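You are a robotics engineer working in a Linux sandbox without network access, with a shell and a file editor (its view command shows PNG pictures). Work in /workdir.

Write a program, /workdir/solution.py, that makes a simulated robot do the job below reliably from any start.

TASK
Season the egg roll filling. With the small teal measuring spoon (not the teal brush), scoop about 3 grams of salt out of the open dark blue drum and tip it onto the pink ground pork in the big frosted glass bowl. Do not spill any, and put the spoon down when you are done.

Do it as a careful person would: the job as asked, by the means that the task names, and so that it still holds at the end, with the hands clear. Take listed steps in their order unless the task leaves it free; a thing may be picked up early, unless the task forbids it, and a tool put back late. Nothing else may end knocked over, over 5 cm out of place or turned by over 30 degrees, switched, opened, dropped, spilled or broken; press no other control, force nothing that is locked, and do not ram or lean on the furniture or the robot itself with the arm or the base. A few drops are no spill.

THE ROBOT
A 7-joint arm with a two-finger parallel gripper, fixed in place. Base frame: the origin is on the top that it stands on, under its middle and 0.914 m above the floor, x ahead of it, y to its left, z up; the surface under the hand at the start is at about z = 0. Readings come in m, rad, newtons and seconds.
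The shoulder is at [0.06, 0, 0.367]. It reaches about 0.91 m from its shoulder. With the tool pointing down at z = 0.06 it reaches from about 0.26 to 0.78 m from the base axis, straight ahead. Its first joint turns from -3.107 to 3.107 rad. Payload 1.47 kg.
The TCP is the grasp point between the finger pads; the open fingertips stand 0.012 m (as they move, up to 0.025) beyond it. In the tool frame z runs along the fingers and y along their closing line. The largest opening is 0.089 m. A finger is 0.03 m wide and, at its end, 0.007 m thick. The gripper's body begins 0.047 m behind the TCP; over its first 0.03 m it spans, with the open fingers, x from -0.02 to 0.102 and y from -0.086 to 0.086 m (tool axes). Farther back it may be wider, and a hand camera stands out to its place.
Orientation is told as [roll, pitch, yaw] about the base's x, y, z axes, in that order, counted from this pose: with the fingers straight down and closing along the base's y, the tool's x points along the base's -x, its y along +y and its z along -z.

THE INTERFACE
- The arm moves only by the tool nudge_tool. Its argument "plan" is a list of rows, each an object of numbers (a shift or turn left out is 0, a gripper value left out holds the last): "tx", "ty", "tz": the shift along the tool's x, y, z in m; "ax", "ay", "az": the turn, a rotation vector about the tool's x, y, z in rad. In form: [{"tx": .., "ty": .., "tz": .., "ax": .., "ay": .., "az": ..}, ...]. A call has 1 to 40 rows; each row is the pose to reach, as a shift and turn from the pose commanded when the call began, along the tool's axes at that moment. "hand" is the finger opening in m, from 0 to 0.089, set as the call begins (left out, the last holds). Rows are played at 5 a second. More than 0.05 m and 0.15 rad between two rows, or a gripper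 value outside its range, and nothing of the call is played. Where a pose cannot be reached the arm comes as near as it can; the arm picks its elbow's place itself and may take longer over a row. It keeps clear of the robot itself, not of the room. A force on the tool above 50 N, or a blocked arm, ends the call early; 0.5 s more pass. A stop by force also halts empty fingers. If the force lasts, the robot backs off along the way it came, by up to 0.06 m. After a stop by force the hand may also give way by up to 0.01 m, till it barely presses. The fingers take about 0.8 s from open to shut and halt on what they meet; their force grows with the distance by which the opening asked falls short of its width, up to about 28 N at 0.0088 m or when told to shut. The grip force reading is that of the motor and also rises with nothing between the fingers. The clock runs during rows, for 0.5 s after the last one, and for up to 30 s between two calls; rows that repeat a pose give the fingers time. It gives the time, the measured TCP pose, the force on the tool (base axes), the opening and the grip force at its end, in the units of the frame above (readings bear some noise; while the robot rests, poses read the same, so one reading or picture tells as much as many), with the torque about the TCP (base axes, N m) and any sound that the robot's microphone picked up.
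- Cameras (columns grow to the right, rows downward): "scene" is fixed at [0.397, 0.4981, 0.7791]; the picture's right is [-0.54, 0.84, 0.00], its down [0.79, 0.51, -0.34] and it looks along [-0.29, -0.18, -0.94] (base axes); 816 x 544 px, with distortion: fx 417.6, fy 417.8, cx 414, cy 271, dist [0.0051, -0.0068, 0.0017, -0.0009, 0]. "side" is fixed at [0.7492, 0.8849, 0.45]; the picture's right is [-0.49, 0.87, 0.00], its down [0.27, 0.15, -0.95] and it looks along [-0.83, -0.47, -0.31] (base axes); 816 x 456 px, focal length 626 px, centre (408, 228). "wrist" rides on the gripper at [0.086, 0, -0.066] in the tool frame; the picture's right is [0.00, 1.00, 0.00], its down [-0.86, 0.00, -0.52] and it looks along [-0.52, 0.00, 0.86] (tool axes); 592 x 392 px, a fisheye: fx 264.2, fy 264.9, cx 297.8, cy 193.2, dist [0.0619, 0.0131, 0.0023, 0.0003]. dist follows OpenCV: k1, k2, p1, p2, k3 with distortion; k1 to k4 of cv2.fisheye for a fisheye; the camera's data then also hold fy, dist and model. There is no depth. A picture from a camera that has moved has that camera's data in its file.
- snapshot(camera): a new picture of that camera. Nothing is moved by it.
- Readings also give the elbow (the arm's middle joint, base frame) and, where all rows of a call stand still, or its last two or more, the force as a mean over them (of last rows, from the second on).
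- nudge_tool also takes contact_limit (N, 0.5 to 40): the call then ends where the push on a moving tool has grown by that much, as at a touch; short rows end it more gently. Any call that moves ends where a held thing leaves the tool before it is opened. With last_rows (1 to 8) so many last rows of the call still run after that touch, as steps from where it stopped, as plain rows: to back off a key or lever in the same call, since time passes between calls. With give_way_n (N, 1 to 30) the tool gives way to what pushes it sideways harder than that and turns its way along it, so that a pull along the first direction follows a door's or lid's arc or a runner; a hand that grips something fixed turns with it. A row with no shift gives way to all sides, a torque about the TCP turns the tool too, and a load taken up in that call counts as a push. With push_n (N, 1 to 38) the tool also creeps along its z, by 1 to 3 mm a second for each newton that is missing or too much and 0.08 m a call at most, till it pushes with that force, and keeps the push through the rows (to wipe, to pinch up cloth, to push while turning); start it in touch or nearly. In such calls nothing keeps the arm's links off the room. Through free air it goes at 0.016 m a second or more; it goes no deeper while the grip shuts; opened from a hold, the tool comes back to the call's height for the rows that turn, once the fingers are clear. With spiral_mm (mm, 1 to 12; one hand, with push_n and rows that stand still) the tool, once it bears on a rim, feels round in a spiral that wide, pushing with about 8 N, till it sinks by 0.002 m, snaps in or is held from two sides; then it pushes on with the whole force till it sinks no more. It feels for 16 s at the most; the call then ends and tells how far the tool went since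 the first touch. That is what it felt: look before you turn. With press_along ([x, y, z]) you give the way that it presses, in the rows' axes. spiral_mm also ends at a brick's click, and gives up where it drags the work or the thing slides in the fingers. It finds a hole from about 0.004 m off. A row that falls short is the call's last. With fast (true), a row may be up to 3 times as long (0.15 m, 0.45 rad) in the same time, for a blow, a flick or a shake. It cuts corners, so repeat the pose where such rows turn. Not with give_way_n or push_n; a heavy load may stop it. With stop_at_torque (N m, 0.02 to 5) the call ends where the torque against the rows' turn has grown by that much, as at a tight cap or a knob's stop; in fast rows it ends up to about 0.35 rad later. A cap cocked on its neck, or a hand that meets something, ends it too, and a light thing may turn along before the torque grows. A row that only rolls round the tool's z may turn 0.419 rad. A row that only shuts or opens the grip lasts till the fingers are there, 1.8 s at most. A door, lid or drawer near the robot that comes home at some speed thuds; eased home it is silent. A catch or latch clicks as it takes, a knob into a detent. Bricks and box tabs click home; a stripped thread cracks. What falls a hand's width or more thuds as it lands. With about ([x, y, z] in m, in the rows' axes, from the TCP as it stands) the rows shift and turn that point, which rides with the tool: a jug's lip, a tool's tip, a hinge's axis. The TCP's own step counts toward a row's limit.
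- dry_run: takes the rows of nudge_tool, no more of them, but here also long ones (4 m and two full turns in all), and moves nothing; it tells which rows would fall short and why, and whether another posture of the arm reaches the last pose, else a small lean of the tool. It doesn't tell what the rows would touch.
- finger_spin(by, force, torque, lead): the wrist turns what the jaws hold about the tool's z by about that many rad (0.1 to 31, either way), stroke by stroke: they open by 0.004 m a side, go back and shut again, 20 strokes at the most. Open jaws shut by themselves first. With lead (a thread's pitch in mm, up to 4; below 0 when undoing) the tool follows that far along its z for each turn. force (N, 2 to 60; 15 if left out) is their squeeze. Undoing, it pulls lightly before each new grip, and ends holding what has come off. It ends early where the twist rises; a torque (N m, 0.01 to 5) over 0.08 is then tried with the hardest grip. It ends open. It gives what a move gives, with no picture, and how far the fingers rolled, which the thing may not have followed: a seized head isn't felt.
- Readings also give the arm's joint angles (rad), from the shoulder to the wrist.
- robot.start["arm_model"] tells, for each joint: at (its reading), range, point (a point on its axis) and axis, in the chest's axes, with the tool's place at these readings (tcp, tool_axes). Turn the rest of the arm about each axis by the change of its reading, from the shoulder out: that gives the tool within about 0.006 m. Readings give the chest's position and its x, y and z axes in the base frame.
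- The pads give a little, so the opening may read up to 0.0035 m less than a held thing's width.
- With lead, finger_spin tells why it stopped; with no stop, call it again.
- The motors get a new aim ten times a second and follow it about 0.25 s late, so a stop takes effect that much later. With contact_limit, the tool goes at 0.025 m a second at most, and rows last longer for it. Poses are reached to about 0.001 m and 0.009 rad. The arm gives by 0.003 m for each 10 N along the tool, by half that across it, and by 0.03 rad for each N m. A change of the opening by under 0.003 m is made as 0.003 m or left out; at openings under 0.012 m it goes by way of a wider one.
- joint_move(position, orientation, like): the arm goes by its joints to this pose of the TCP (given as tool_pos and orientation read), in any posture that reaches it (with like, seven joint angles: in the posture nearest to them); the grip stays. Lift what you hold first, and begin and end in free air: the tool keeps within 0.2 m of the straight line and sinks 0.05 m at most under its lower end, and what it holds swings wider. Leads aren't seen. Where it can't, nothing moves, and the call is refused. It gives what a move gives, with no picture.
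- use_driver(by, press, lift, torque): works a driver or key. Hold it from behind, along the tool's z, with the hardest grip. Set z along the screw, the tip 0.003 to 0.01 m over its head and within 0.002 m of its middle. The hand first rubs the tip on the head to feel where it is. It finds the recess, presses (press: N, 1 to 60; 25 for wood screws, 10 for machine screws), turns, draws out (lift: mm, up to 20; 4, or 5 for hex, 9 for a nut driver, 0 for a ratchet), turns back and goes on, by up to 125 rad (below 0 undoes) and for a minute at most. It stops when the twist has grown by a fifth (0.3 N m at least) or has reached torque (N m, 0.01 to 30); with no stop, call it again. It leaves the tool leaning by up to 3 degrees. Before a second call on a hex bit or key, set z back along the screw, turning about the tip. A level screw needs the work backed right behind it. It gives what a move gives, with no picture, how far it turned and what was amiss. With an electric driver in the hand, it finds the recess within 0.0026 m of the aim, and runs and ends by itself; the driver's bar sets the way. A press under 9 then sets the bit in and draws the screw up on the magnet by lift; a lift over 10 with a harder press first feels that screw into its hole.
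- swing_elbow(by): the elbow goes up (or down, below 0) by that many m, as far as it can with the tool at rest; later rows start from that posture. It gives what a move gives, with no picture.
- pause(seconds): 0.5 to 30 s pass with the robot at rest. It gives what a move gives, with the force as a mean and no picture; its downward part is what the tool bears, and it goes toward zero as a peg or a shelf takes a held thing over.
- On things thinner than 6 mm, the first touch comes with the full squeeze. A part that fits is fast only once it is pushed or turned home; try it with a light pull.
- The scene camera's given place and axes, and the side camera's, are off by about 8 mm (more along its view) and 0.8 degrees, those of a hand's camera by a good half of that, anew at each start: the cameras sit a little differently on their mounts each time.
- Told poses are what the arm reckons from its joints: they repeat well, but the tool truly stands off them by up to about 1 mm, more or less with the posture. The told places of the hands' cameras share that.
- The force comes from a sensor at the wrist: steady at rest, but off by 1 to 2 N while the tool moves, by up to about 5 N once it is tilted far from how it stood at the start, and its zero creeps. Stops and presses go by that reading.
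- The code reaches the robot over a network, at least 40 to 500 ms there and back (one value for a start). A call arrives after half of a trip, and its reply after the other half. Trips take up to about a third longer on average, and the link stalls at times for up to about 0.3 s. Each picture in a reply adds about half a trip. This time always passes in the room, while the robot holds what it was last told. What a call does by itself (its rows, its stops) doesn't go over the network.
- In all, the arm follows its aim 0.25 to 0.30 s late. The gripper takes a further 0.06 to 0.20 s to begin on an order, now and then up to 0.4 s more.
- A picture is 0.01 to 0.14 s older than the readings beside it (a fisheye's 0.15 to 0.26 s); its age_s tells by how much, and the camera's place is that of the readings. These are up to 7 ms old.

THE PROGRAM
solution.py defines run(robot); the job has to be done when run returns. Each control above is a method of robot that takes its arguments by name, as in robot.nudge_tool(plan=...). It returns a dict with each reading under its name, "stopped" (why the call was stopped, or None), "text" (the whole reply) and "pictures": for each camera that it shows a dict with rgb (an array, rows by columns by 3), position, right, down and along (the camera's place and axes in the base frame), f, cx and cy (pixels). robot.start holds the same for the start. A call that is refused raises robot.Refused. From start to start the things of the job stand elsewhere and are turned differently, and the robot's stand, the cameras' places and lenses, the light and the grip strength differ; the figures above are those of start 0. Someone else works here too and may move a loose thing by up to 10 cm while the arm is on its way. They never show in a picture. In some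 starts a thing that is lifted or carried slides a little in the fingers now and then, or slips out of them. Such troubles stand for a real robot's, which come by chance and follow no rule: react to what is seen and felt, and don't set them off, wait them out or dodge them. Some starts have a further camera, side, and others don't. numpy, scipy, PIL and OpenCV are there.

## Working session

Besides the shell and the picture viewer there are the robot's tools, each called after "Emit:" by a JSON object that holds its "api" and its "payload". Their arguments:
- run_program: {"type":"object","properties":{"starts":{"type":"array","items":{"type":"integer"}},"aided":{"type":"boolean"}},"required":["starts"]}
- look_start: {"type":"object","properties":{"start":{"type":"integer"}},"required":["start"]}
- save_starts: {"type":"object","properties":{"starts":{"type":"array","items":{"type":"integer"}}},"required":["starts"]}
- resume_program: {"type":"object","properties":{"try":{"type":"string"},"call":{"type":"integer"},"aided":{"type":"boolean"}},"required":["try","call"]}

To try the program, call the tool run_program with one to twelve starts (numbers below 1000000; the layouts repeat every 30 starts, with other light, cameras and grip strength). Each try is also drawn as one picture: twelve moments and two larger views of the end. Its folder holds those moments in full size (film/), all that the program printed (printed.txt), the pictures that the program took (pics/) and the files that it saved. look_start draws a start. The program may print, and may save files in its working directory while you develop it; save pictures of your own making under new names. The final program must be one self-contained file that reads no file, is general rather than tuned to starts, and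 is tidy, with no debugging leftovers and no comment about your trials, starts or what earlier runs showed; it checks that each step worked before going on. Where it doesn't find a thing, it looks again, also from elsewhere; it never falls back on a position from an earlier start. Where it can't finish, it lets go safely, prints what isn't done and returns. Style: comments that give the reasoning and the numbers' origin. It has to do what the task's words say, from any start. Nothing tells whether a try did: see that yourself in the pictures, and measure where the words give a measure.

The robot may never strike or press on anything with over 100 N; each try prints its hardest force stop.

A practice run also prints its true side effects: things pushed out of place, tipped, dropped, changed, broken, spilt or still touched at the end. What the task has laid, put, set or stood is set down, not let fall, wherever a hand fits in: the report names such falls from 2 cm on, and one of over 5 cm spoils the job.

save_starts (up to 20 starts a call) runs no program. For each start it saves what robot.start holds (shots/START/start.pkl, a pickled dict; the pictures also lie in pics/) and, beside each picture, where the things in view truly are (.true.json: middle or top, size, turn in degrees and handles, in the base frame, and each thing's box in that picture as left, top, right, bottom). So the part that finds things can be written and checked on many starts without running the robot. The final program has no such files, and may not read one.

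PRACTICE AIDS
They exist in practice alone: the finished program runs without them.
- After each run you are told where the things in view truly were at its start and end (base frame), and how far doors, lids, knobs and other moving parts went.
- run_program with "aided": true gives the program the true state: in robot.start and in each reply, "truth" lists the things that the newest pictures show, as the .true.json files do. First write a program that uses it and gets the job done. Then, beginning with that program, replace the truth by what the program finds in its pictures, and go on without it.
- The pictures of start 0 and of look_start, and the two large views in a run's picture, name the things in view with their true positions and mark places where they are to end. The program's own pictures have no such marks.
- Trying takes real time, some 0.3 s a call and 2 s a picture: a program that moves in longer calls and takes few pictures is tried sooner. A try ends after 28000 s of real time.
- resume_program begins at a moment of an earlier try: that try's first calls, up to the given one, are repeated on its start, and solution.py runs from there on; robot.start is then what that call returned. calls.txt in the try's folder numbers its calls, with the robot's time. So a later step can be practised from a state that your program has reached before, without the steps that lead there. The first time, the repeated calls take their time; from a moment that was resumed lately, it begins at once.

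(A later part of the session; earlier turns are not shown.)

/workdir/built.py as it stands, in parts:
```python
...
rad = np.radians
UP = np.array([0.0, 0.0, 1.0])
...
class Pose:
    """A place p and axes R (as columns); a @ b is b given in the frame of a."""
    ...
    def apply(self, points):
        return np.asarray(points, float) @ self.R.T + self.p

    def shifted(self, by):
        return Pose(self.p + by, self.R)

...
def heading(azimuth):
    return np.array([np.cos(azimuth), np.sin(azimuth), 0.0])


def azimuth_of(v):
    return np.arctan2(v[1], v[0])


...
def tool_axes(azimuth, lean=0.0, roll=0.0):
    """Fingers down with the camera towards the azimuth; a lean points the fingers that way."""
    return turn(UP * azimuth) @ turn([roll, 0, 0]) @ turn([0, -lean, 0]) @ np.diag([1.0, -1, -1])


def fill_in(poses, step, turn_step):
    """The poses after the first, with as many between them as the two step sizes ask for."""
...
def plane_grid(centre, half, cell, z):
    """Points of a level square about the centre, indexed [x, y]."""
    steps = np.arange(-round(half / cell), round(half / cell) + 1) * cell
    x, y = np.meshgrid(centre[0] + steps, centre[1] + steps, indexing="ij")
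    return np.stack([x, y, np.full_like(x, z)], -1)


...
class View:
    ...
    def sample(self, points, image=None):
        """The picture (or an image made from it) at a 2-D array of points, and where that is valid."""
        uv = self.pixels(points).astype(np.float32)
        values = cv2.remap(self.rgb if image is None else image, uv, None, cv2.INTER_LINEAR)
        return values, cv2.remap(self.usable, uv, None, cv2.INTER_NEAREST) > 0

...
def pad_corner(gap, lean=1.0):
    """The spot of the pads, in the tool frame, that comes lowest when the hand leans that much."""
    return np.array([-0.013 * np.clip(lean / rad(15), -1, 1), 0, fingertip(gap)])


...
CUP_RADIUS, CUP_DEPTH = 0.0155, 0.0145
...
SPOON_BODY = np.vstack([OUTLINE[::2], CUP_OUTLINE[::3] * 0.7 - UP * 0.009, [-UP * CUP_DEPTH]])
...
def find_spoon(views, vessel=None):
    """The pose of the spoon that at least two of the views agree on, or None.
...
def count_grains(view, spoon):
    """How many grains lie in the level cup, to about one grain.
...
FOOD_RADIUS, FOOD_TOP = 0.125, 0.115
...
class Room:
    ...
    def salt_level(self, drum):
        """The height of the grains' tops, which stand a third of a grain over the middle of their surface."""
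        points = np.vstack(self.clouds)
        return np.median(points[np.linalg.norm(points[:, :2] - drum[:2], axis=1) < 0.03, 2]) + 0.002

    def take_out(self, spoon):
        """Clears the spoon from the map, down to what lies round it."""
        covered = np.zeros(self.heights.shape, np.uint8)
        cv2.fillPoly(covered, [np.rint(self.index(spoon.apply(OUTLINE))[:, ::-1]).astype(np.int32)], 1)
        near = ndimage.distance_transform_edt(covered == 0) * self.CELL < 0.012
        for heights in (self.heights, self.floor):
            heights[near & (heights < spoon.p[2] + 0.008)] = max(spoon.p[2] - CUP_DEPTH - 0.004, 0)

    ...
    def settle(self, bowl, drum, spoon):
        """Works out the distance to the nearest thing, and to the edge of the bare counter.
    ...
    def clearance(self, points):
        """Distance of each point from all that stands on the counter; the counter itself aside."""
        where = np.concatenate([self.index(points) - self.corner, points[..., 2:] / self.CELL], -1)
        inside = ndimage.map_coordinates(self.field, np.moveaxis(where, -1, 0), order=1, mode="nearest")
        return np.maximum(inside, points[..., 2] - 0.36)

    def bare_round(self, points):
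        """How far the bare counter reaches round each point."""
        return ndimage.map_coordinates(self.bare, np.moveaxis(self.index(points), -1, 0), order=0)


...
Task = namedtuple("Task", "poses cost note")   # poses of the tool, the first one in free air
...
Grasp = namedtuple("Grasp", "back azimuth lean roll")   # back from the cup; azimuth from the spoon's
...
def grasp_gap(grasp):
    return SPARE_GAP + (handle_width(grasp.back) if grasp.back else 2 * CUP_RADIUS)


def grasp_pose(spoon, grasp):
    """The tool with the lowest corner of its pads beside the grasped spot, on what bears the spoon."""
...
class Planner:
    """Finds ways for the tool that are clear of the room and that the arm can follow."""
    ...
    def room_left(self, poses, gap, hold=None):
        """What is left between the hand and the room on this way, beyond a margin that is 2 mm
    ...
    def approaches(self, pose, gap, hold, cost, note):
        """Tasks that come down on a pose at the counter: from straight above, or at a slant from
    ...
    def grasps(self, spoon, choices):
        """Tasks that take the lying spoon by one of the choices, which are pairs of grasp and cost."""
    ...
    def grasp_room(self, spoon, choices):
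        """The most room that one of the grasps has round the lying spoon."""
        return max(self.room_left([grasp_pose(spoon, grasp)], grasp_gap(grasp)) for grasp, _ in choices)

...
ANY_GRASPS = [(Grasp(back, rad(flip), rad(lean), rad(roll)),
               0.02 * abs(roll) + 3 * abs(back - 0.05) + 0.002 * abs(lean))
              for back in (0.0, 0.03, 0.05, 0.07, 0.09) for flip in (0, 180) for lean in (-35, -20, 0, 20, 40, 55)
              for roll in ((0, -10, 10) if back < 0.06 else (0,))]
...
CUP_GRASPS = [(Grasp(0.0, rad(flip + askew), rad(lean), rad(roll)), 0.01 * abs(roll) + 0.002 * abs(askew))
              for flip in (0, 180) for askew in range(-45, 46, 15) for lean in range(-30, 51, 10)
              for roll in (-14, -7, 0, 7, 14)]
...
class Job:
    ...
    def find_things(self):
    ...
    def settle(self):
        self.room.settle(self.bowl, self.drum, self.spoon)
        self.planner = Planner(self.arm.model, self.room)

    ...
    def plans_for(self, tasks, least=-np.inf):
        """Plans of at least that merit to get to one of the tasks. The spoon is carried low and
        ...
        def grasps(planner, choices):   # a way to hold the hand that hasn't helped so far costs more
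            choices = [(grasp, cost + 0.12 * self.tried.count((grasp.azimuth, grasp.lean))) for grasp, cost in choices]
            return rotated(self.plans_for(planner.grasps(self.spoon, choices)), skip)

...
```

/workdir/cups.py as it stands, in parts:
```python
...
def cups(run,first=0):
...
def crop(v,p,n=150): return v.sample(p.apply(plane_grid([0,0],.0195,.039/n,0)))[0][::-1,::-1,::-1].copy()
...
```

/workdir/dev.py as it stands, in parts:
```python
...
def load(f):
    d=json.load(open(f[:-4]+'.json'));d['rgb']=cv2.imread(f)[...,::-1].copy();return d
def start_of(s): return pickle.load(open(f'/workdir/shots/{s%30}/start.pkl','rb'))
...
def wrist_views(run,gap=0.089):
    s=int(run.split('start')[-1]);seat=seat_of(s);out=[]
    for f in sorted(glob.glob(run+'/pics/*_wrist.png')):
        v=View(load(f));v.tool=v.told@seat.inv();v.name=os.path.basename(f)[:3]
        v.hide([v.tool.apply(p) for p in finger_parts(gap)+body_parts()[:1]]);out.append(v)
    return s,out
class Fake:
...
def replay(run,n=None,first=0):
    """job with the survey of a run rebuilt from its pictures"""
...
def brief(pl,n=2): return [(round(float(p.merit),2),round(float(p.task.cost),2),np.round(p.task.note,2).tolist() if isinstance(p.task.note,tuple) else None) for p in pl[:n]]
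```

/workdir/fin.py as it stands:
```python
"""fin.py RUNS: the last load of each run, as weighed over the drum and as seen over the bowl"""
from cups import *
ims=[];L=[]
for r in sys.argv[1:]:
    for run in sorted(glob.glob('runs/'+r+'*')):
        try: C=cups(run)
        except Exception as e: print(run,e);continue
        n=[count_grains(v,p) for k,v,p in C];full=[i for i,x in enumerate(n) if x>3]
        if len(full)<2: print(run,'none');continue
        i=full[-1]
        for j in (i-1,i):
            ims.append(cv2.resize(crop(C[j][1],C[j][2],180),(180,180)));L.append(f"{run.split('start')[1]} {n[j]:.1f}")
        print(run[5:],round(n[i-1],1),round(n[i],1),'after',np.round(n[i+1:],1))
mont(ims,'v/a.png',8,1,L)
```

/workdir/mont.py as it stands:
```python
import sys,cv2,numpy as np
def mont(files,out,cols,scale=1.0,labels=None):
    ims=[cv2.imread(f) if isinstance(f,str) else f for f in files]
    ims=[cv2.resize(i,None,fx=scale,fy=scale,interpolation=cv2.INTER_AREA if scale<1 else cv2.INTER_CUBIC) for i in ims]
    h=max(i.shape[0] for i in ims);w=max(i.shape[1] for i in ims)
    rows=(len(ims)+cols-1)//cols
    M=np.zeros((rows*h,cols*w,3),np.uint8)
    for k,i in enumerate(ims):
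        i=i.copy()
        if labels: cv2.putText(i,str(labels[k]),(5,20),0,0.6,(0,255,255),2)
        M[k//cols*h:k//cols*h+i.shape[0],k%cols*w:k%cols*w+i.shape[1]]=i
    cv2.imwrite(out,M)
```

View /workdir/v/a.png

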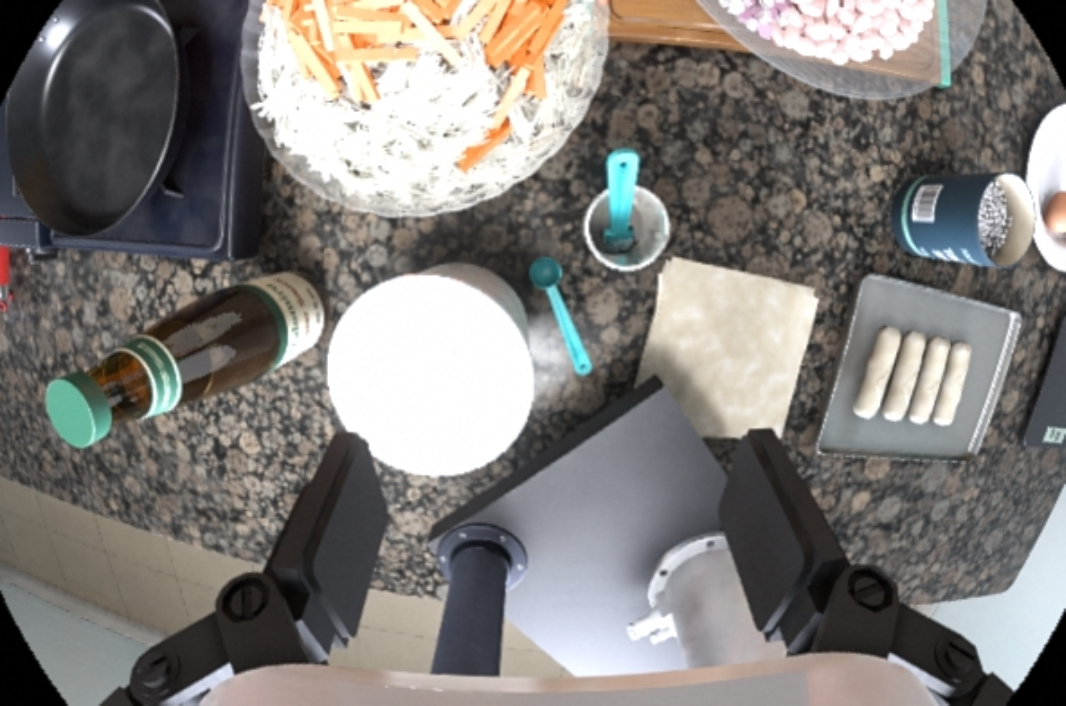

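```bash
cd /workdir && cat > y3.py <<'E'
from dev import *
def mk(f,s):
    job=Job(Fake(start_of(s)));job.stations,job.mount=pickle.load(open(f'v/{f}.pkl','rb'))
    job.spoon=find_spoon(job.stations[0]) or find_spoon(job.stations[2]);job.find_things();job.salt=job.room.salt_level(job.drum);job.room.take_out(job.spoon);job.settle();return job
if __name__=='__main__':
  for f in ('j209b','j209c'):
    job=mk(f,209);P=job.planner;sp=job.spoon;print(sp.p,np.degrees(azimuth_of(sp.R[:,0])))
    res=[]
    for az,lean,roll in product(range(0,360,10),range(-40,70,10),range(-40,41,10)):
        R=tool_axes(rad(az),rad(lean),rad(roll))
        pose=Pose(sp.p-.009*UP-R@pad_corner(0,rad(lean)),R)
        res.append((round(P.room_left([pose,pose.shifted(.025*UP)],0.)*1e3,1),az,lean,roll))
    print('finger',sorted(res)[::-1][:25])
    res=[]
    for back,az,lean,roll in product((0,.03,.05,.07,.09),range(0,360,15),range(-40,70,10),range(-28,29,7)):
        if back and az%180: continue
        g=Grasp(back,rad(az),rad(lean),rad(roll));pose=grasp_pose(sp,g)
        res.append((round(P.room_left([pose,pose.shifted(.025*UP)],grasp_gap(g))*1e3,1),back,az,lean,roll))
    print('grasp',sorted(res)[::-1][:25])
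E
time python y3.py | sed 's/np.float64//g'
```

```text
[0.1109 0.3441 0.0145] 75.1414670993682
finger [((-2.4), 30, 10, 30), ((-3.8), 210, 0, -30), ((-3.8), 190, 20, -40), ((-4.8), 40, 20, 30), ((-4.9), 20, 0, 30), ((-6.1), 30, 0, 30), ((-6.4), 330, -30, 20), ((-6.5), 200, 10, -30), ((-7.0), 210, 10, -30), ((-7.2), 200, 10, -40), ((-7.2), 40, 10, 30), ((-8.0), 350, -20, 30), ((-8.0), 30, 20, 30), ((-8.0), 30, 0, 20), ((-8.1), 320, -30, 20), ((-8.1), 30, 0, 40), ((-8.3), 50, 20, 30), ((-8.3), 40, 10, 40), ((-8.6), 340, -30, 30), ((-8.6), 340, -30, 20), ((-8.6), 320, -10, -10), ((-8.7), 350, -30, 30), ((-8.7), 320, -30, 10), ((-8.9), 210, 10, -20), ((-9.1), 220, -20, -30)]
grasp [((-0.4), 0.09, 180, 10, -28), ((-0.6), 0.09, 180, 20, -28), ((-2.7), 0.07, 0, 0, 28), ((-3.1), 0, 315, 0, 28), ((-3.2), 0.09, 180, 10, -21), ((-3.3), 0.07, 180, 10, -28), ((-3.6), 0, 315, 10, 28), ((-4.1), 0, 135, 0, -28), ((-4.2), 0.09, 180, 20, -21), ((-5.1), 0.07, 180, -10, -28), ((-5.5), 0.09, 0, -10, 21), ((-5.7), 0.07, 180, 20, -28), ((-6.0), 0.09, 0, -20, 21), ((-6.3), 0.05, 0, 0, 28), ((-6.5), 0.05, 180, -10, -28), ((-6.5), 0, 270, -30, 28), ((-6.6), 0.07, 180, 0, -28), ((-7.1), 0, 315, 0, 21), ((-7.1), 0, 135, 10, -28), ((-7.5), 0.09, 180, 0, -21), ((-7.5), 0.09, 0, 0, 21), ((-7.7), 0.07, 0, 10, 28), ((-7.7), 0, 270, -40, 28), ((-7.7), 0, 90, 40, -28), ((-7.8), 0.09, 180, 10, -14)]
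[0.1107 0.3441 0.0145] 75.19505299465284
finger [((-3.6), 30, 10, 30), ((-4.3), 210, 0, -30), ((-5.0), 40, 20, 30), ((-5.9), 30, 0, 30), ((-6.3), 330, -30, 20), ((-6.3), 20, 0, 30), ((-6.9), 210, 10, -30), ((-7.1), 190, 20, -40), ((-7.1), 40, 10, 30), ((-7.2), 200, 10, -40), ((-7.4), 200, 10, -30), ((-7.9), 340, -30, 20), ((-7.9), 30, 0, 20), ((-8.2), 50, 20, 30), ((-8.3), 30, 20, 30), ((-8.4), 30, 0, 40), ((-8.7), 350, -20, 30), ((-8.7), 220, -10, -20), ((-8.7), 40, 10, 40), ((-8.7), 40, 10, 20), ((-8.8), 180, 30, -30), ((-9.2), 180, 30, -40), ((-9.3), 350, -30, 30), ((-9.3), 320, -30, 10), ((-9.5), 220, -20, -30)]
grasp [((-1.6), 0.09, 180, 20, -28), ((-3.2), 0, 315, 0, 28), ((-5.3), 0.09, 0, -10, 21), ((-5.3), 0, 135, 0, -28), ((-6.4), 0.09, 180, 10, -28), ((-6.6), 0.09, 180, 10, -21), ((-6.8), 0, 315, 10, 28), ((-7.0), 0.09, 180, 20, -21), ((-7.0), 0.09, 0, -20, 21), ((-7.0), 0, 270, -30, 28), ((-7.1), 0, 315, 0, 21), ((-7.5), 0.09, 0, 0, 21), ((-7.5), 0, 300, 0, 28), ((-7.8), 0.07, 0, 0, 28), ((-8.0), 0.07, 180, 10, -28), ((-8.4), 0, 270, -20, 28), ((-8.5), 0.09, 0, -30, 28), ((-8.6), 0.07, 0, -10, 28), ((-8.6), 0, 135, 10, -28), ((-8.7), 0.09, 0, 0, 28), ((-8.7), 0.05, 0, 10, 28), ((-8.8), 0.09, 0, 0, 14), ((-8.8), 0.07, 180, 20, -28), ((-8.8), 0.07, 0, 10, 28), ((-8.8), 0.05, 0, 0, 28)]
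real	0m26.030s
user	0m24.615s
sys	0m1.581s
```

```bash
cd /workdir && cat > y4.py <<'E'
from y3 import *
def slides(self, spoon, choices,hands):
        goals = []
        for length, way in product((0.03, 0.05, 0.075, 0.1), rad(np.arange(0, 360, 22.5))):
            path = fill_in([spoon, spoon.shifted(length * heading(way))], 0.01, 1)
            swept = np.array([pose.apply(SPOON_BODY) for pose in path])
            left = self.grasp_room(path[-1], choices) if self.room.clearance(swept).min() > 0.003 else -1
            if left > 0.004:
                rough = self.room.bare_round(np.array([pose.p for pose in path])).min() < 0.01
                goals.append((2 * length + 20 * max(0.02 - left, 0) + 0.3 * rough, path[-1]))
        print('goals',[(round(c,2),g.p[:2].round(3).tolist()) for c,g in goals])
        tasks = [];n=0
        for azimuth, lean, roll in hands:
            R = tool_axes(azimuth, lean, roll)
            pose = Pose(spoon.p - 0.009 * UP - R @ pad_corner(0.0, lean), R)
            for task in self.approaches(pose, 0.0, None, 0.4 * abs(roll), None)[:2]:
                n+=1
                for cost, goal in sorted(goals, key=lambda pair: pair[0])[:8]:
                    after = [pose.shifted(goal.p - spoon.p + z * UP) for z in (0, 0.13)]
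                    if self.room_left([pose] + after, 0.0) > 0:
                        tasks.append(Task(task.poses + after, task.cost + cost, (np.degrees(azimuth),np.degrees(lean),np.degrees(roll),*goal.p[:2])))
        print(n,len(tasks))
        return sorted(tasks, key=lambda task: task.cost)[:120]
for f,s in (('j209b',209),('j209c',209),('j209a',209),('j179d',179),('j179c',179)):
    job=mk(f,s);print(f,job.spoon.p)
    P=Planner(job.arm.model,job.room,.006)
    T=slides(P,job.spoon,ANY_GRASPS[::3]+CUP_GRASPS[::7],list(product(rad(np.arange(0,360,10)),rad([55,42,30,20,10,0,-20,-35]),rad([0,-15,15,-30,30]))))
    print(brief(job.plans_for(T),5))
E
time python y4.py | sed 's/np.float64//g'
```

```text
j209b [0.1109 0.3441 0.0145]
goals []
4 0
[]
j209c [0.1107 0.3441 0.0145]
goals []
4 0
[]
j209a [0.1172 0.2932 0.0145]
goals [((0.35), [0.147, 0.293]), ((0.35), [0.117, 0.263]), ((0.31), [0.129, 0.265]), ((0.33), [0.138, 0.272]), ((0.37), [0.145, 0.282]), ((0.39), [0.136, 0.247]), ((0.34), [0.153, 0.258]), ((0.34), [0.163, 0.274])]
47 215
[(-0.25, 0.65, [70.0, 0.0, 15.0, 0.16, 0.27]), (-0.26, 0.64, [70.0, 0.0, 15.0, 0.14, 0.27]), (-0.26, 0.63, [60.0, 0.0, 15.0, 0.16, 0.27]), (-0.26, 0.6, [240.0, 10.0, -15.0, 0.13, 0.27]), (-0.27, 0.62, [70.0, 0.0, 15.0, 0.13, 0.27])]
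j179d [0.123  0.3523 0.0145]
goals []
2 0
[]
j179c [0.1166 0.2926 0.0145]
goals [((0.33), [0.147, 0.293]), ((0.34), [0.117, 0.263]), ((0.23), [0.128, 0.265]), ((0.28), [0.138, 0.271]), ((0.27), [0.144, 0.281]), ((0.4), [0.117, 0.243]), ((0.39), [0.136, 0.246]), ((0.31), [0.152, 0.257]), ((0.27), [0.163, 0.273]), ((0.42), [0.186, 0.264])]
39 194
[(-0.12, 0.49, [60.0, 0.0, 15.0, 0.14, 0.28]), (-0.12, 0.49, [60.0, 0.0, 15.0, 0.16, 0.27]), (-0.13, 0.47, [240.0, 10.0, -15.0, 0.13, 0.26]), (-0.15, 0.44, [60.0, 0.0, 15.0, 0.13, 0.26]), (-0.16, 0.55, [60.0, 0.0, 15.0, 0.16, 0.27])]
real	0m54.399s
user	0m51.512s
sys	0m3.437s
```

```bash
cd /workdir && cat > y4.py <<'E'
from y3 import *
for f,s in (('j209a',209),('j179b',179),('j179c',179)):
    job=mk(f,s);print(f,job.spoon.p)
    for d in (.003,.006):
        P=Planner(job.arm.model,job.room,d);pl=job.plans_for(P.grasps(job.spoon,ANY_GRASPS+CUP_GRASPS))
        seen=[]
        for p in pl:
            g=p.task.note;key=(round(g.back,2),*np.degrees(g[1:]).round().astype(int).tolist(),(p.task.poses[1].p-p.task.poses[-1].p)[:2].round(2).tolist())
            if key not in seen: seen.append(key);print(' ',d,round(p.merit,2),key,round(job.planner.room_left(p.task.poses[1:],grasp_gap(g))*1e3,1))
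            if len(seen)>9:break
E
time python y4.py | sed 's/np.float64//g'
```

```text
j209a [0.1172 0.2932 0.0145]
  0.003 -0.22 (0.0, 150, 20, -7, [0.04, 0.04]) -2.4
  0.003 -0.34 (0.0, 180, 20, -14, [0.04, 0.04]) -1.8
  0.006 -0.11 (0.0, -15, -10, 14, [0.04, 0.04]) -5.7
  0.006 -0.15 (0.0, 150, 20, -7, [0.04, 0.04]) -2.4
  0.006 -0.17 (0.0, -15, -10, 14, [0.08, 0.08]) -5.7
  0.006 -0.23 (0.0, 150, 20, -14, [0.04, 0.04]) -5.4
  0.006 -0.26 (0.0, 180, 20, -14, [0.04, 0.04]) -1.8
  0.006 -0.6 (0.0, 180, 20, -10, [0.04, 0.04]) -5.4
j179b [0.1162 0.2924 0.0145]
  0.003 -0.2 (0.0, 180, 20, -14, [0.0, 0.0]) -2.1
  0.003 -0.23 (0.0, 165, 20, 0, [0.04, 0.04]) -2.9
  0.003 -0.23 (0.0, 165, 20, 0, [0.0, 0.0]) -2.9
  0.003 -0.33 (0.0, 180, 20, -14, [0.04, 0.04]) -2.1
  0.006 -0.04 (0.0, -15, 0, 7, [0.04, 0.04]) -5.7
  0.006 -0.06 (0.0, -15, 0, 7, [0.0, 0.0]) -5.7
  0.006 -0.07 (0.0, 180, 20, -14, [-0.0, -0.06]) -3.2
  0.006 -0.07 (0.0, -15, -10, 14, [0.0, 0.0]) -5.6
  0.006 -0.08 (0.0, -15, 0, 7, [0.06, 0.0]) -5.7
  0.006 -0.1 (0.0, -15, -10, 14, [0.04, 0.04]) -5.6
  0.006 -0.1 (0.0, -15, -10, 14, [0.06, 0.0]) -5.6
  0.006 -0.12 (0.0, 150, 20, -7, [0.0, 0.0]) -3.3
  0.006 -0.13 (0.0, 180, 20, -14, [0.0, 0.0]) -2.1
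  0.006 -0.15 (0.0, 165, 20, 0, [0.04, 0.04]) -2.9
j179c [0.1166 0.2926 0.0145]
  0.006 -0.11 (0.0, -15, 0, 14, [0.04, 0.04]) -5.4
  0.006 -0.18 (0.0, 165, 20, 0, [0.08, 0.08]) -5.6
  0.006 -0.19 (0.0, 150, 20, -14, [0.04, 0.04]) -3.9
  0.006 -0.21 (0.0, 165, 20, 0, [0.04, 0.04]) -5.6
  0.006 -0.22 (0.0, 150, 20, -7, [0.04, 0.04]) -5.4
  0.006 -0.35 (0.0, 180, 20, -14, [0.04, 0.04]) -5.7
real	0m35.141s
user	0m33.008s
sys	0m2.399s
```

```bash
cd /workdir && cat > land.py <<'E'
"""land.py RUN: the pork before and after the tipping, rectified"""
from cups import *
ims=[];L=[]
for run in sorted(glob.glob('runs/'+sys.argv[1]+'*')):
    C=cups(run);n=[count_grains(v,p) for k,v,p in C];full=[i for i,x in enumerate(n) if x>3]
    if not full: continue
    job=replay(run,4);s,V=wrist_views(run,0.015)
    if job.pork is None: continue
    k=C[full[-1]][0]
    for v in (V[k],V[k+1]):
        v.pose=v.told@job.mount
        ims.append(v.sample(plane_grid(job.pork,.08,.16/320,FOOD_TOP))[0][...,::-1].copy());L.append(run[-3:])
mont(ims[:12],'v/a.png',4,1,L[:12]);mont(ims[12:],'v/b.png',4,1,L[12:])
E
time python land.py 058; python fin.py 058 && cp v/a.png v/c.png && python land.py 058
```

```text
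058_start183 10.9 10.9 after [0.]
058_start184 9.6 10.9 after [0.  0.1 0.2 0.  0.1 0.4]
058_start185 9.6 9.2 after [0.1]
058_start186 11.5 11.7 after [0.]
058_start187 10.2 10.6 after [0.3]
058_start188 11.0 11.8 after [0.1]
058_start189 10.1 12.8 after [0.2]
058_start190 9.9 10.1 after [0.]
058_start191 10.3 11.6 after [0.]
058_start192 10.1 10.1 after [0.]
058_start195 12.1 11.9 after [0.]
runs/058_start209 none
real	7m0.172s
user	6m40.671s
sys	0m17.300s
```

View /workdir/v/a.png

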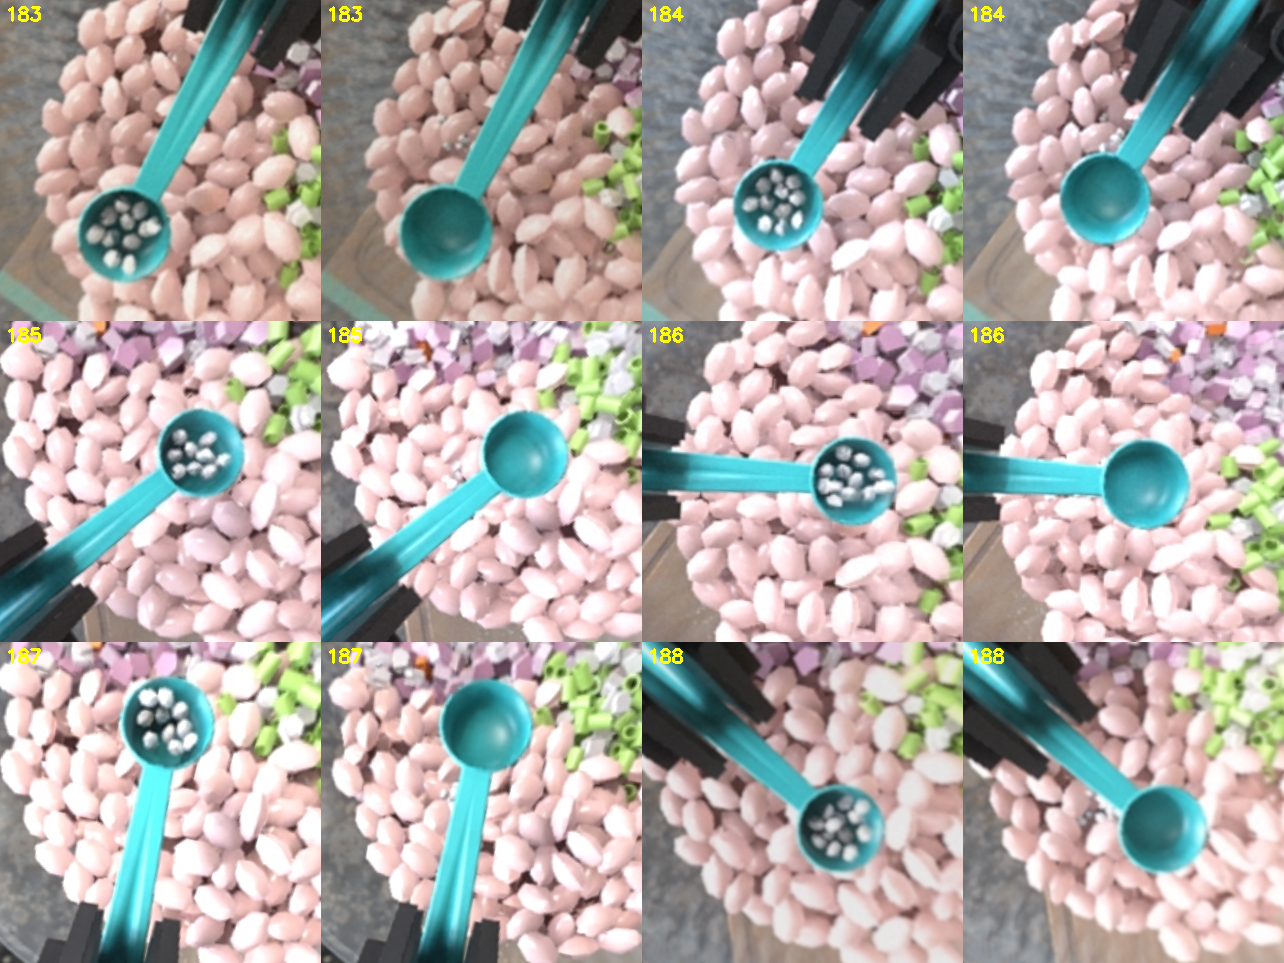

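View /workdir/v/c.png

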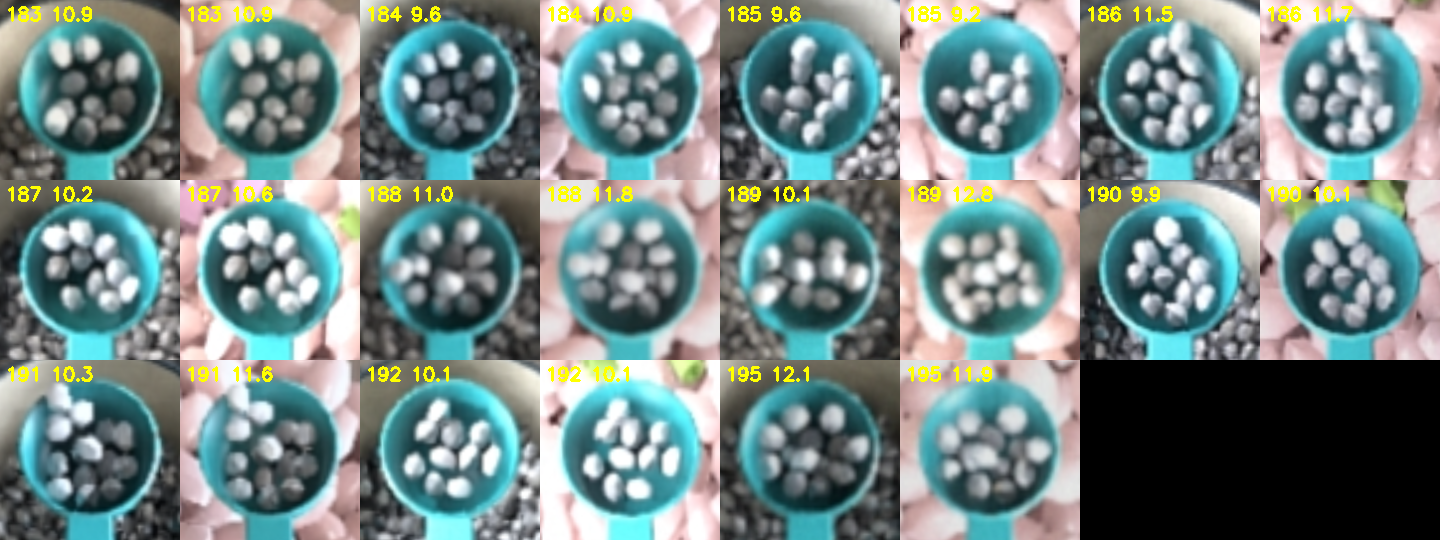

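```bash
cd /workdir && cat > y4.py <<'E'
from cups import *
ims=[];L=[]
for s in (186,188,189,191,195,175,173,182):
    run=glob.glob(f'runs/05[78]_start{s}')[0]
    C=cups(run);n=[count_grains(v,p) for k,v,p in C];full=[i for i,x in enumerate(n) if x>3];i=full[-1]
    for j in (i-1,i):
        im=crop(C[j][1],C[j][2],340).astype(np.float32);im=cv2.GaussianBlur(im,(0,0),2);im=im+1.6*(im-cv2.GaussianBlur(im,(0,0),12))
        g=np.percentile(im[90:250,90:250,2],99.5)
        ims.append(np.clip(im*245/g,0,255).astype(np.uint8));L.append(f'{s} {n[j]:.1f}')
mont(ims,'v/a.png',4,1,L)
E
python y4.py
```

```text
(no output)
```

View /workdir/v/a.png

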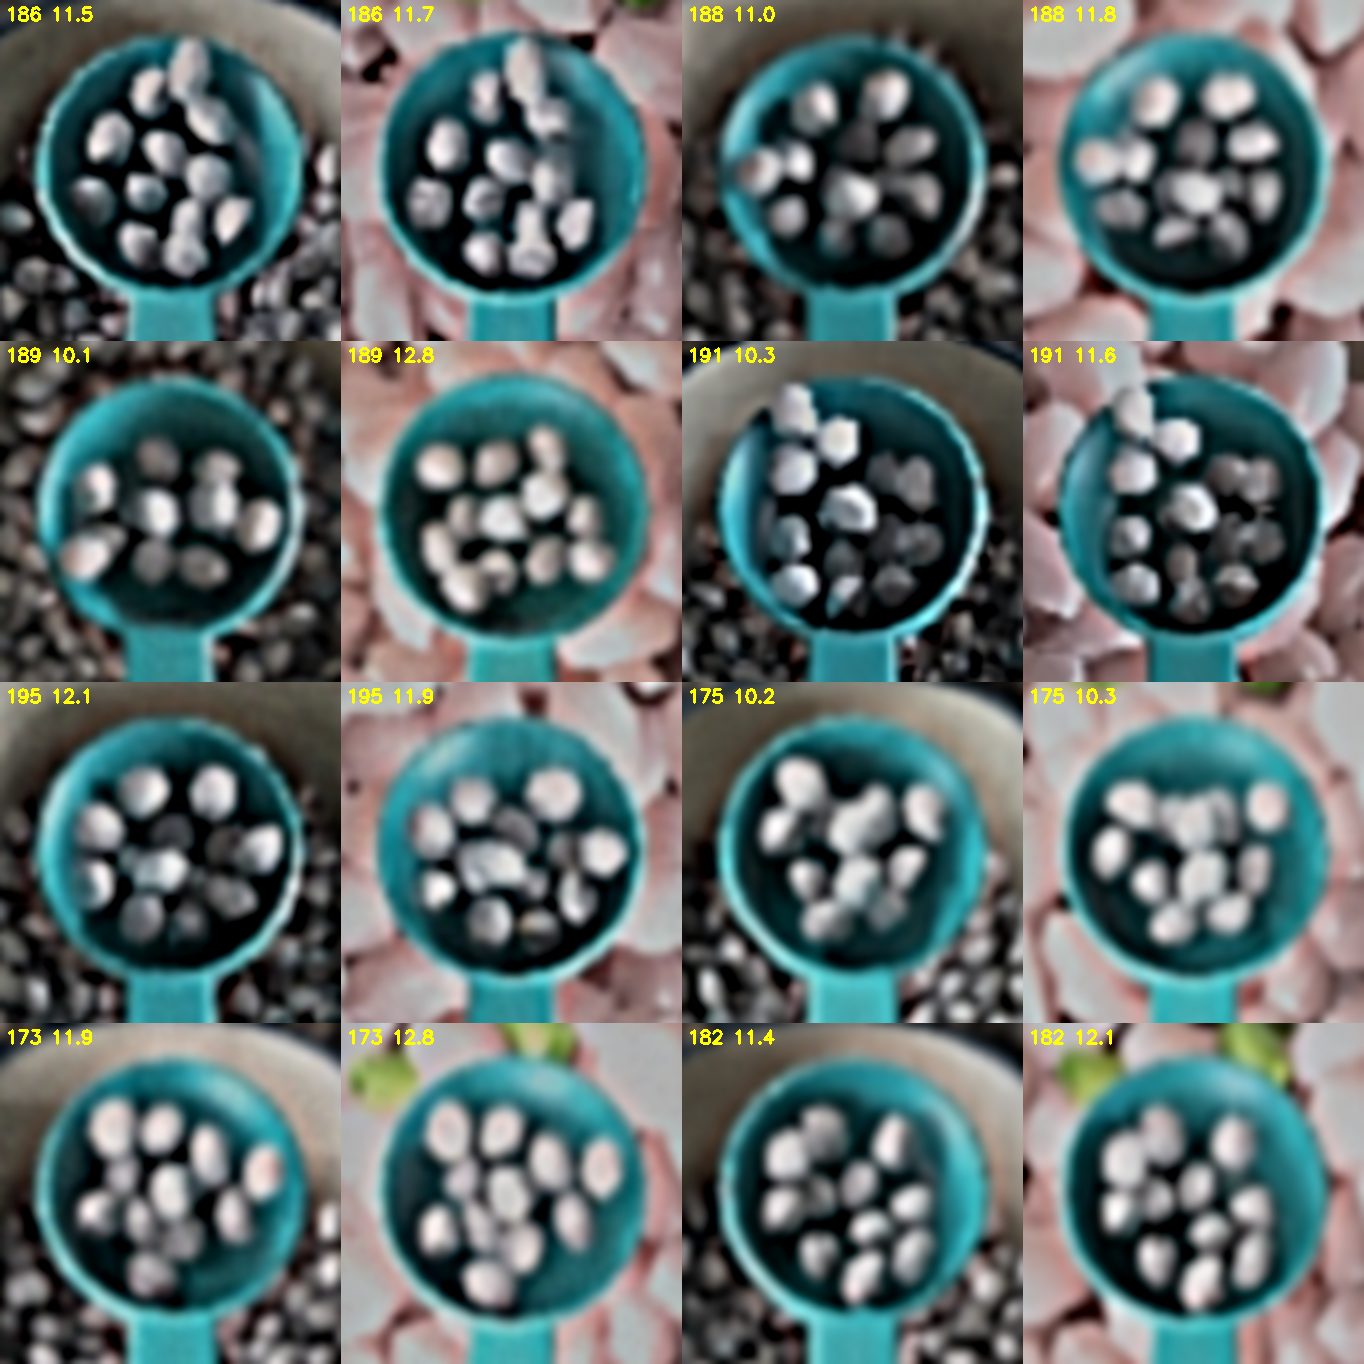

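```bash
cd /workdir
cat > sharp.py <<'E'
from cups import *
def sharp(v,p,n=340):
    im=crop(v,p,n).astype(np.float32);k=n/340;im=cv2.GaussianBlur(im,(0,0),2*k);im=im+1.6*(im-cv2.GaussianBlur(im,(0,0),12*k))
    g=np.percentile(im[n//4:-n//4,n//4:-n//4,2],99.5)
    return (255*np.clip(im/g,0,1)**.7).astype(np.uint8)
def finals(pat):
    for run in sorted(glob.glob('runs/'+pat)):
        try: C=cups(run)
        except Exception: continue
        n=[count_grains(v,p) for k,v,p in C];full=[i for i,x in enumerate(n) if x>3]
        if len(full)>1: yield run,C,n,full[-1]
if __name__=='__main__':
    ims=[];L=[]
    for pat in sys.argv[1:]:
        for run,C,n,i in finals(pat):
            for j in (i-1,i): ims.append(sharp(C[j][1],C[j][2],240));L.append(f'{run[-3:]} {n[j]:.1f}')
    mont(ims[:30],'v/a.png',6,1,L[:30])
    if ims[30:]: mont(ims[30:],'v/b.png',6,1,L[30:])
E
ls v/C0* | tr '\n' ' '; python sharp.py '057*' '058*'
```

```text
v/C015_start45.pkl v/C016_start45.pkl v/C017_start53.pkl v/C017_start60.pkl v/C019_start53.pkl v/C019_start60.pkl v/C019_start68.pkl v/C019_start74.pkl v/C022_start93.pkl v/C022_start94.pkl v/C022_start96.pkl v/C022_start97.pkl v/C032_start102.pkl v/C032_start96.pkl v/C037_start105.pkl v/C037_start108.pkl v/C037_start113.pkl v/C037_start117.pkl v/C038_start119.pkl v/C041_start120.pkl v/C041_start125.pkl v/C041_start129.pkl v/C041_start134.pkl v/C047_start136.pkl v/C047_start137.pkl v/C047_start138.pkl v/C047_start139.pkl v/C047_start140.pkl v/C047_start141.pkl v/C047_start142.pkl v/C047_start143.pkl v/C047_start144.pkl v/C047_start145.pkl v/C047_start146.pkl v/C047_start147.pkl v/C050_start169.pkl v/C057_start172.pkl v/C057_start173.pkl v/C057_start174.pkl v/C057_start175.pkl v/C057_start176.pkl v/C057_start177.pkl v/C057_start178.pkl v/C057_start179.pkl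 v/C057_start180.pkl v/C057_start181.pkl v/C057_start182.pkl v/C057_start194.pkl v/C058_start183.pkl v/C058_start184.pkl v/C058_start185.pkl v/C058_start186.pkl v/C058_start187.pkl v/C058_start188.pkl v/C058_start189.pkl v/C058_start190.pkl v/C058_start191.pkl v/C058_start192.pkl v/C058_start195.pkl v/C058_start209.pkl 
```

View /workdir/v/a.png

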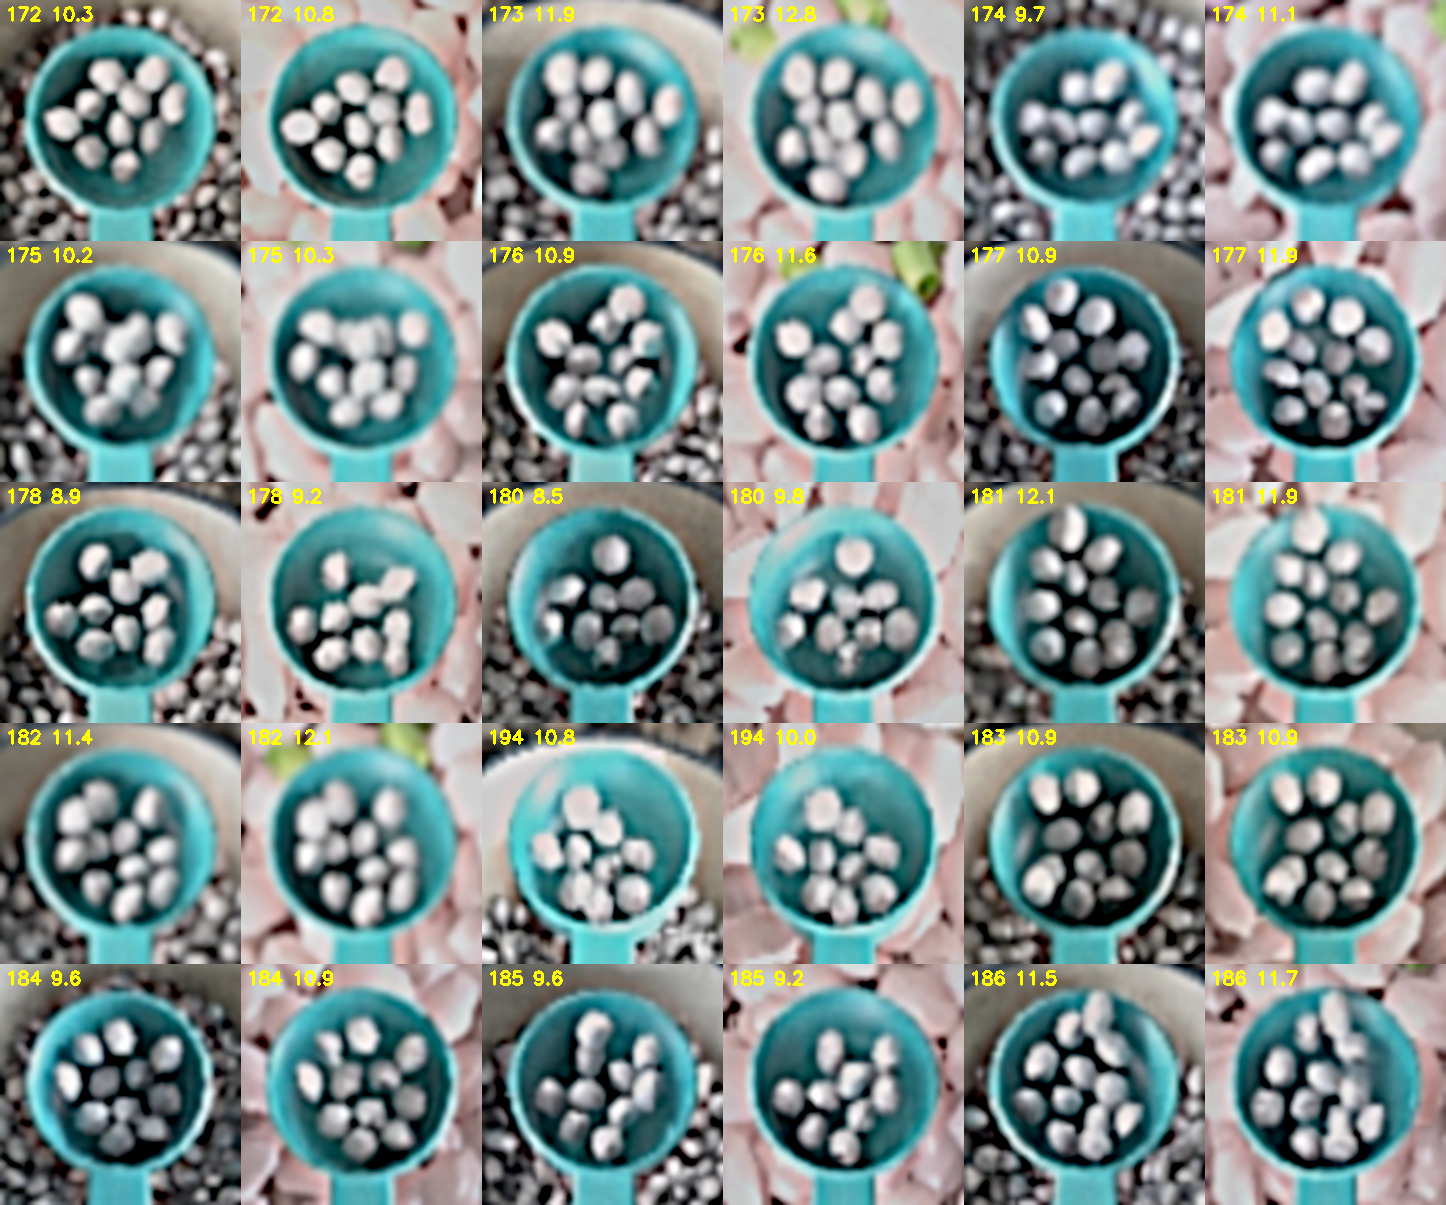

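```bash
cd /workdir && cat > lab2.py <<'E'
from sharp import *
TR={172:10,173:11.3,174:10,175:12.3,176:11,177:12,178:9.7,180:9,181:12,182:11,194:10,183:11,184:11,185:10,186:12,187:10,190:10,192:10.3,188:12.5,189:12.5,191:13.5,195:13.5}
def data():
    f='v/lab2.pkl'
    if os.path.exists(f): return pickle.load(open(f,'rb'))
    D=[];cell=.0003;grid=plane_grid([0,0],CUP_RADIUS+.004,cell,0)
    for run,C,n,i in finals('05[78]*'):
        for j in (i-1,i): D.append((int(run[-3:]),j-i+1,C[j][1].sample(C[j][2].apply(grid))[0].astype(float)))
    pickle.dump(D,open(f,'wb'));return D
cell=.0003;grid=plane_grid([0,0],CUP_RADIUS+.004,cell,0);from_rim=CUP_RADIUS-np.linalg.norm(grid,axis=2)
def whiteness(flat,off=5):
    ratio=flat[...,0]/(flat[...,1:].mean(2)+off);bare=np.percentile(ratio[from_rim>.001],15)
    return (ratio-bare)/(1-bare)
if __name__=='__main__':
    ims=[];L=[]
    for s,j,flat in sorted(data(),key=lambda d:TR[d[0]]):
        w=whiteness(flat)*(from_rim>.001)
        ims.append(cv2.resize(cv2.applyColorMap(np.clip(w*220,0,255).astype(np.uint8),cv2.COLORMAP_TURBO)[::-1,::-1][10:-10,10:-10],(150,150)));L.append(f'{s} {TR[s]}')
    mont(ims,'v/a.png',10,1,L)
E
python lab2.py
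```

```text
(no output)
```

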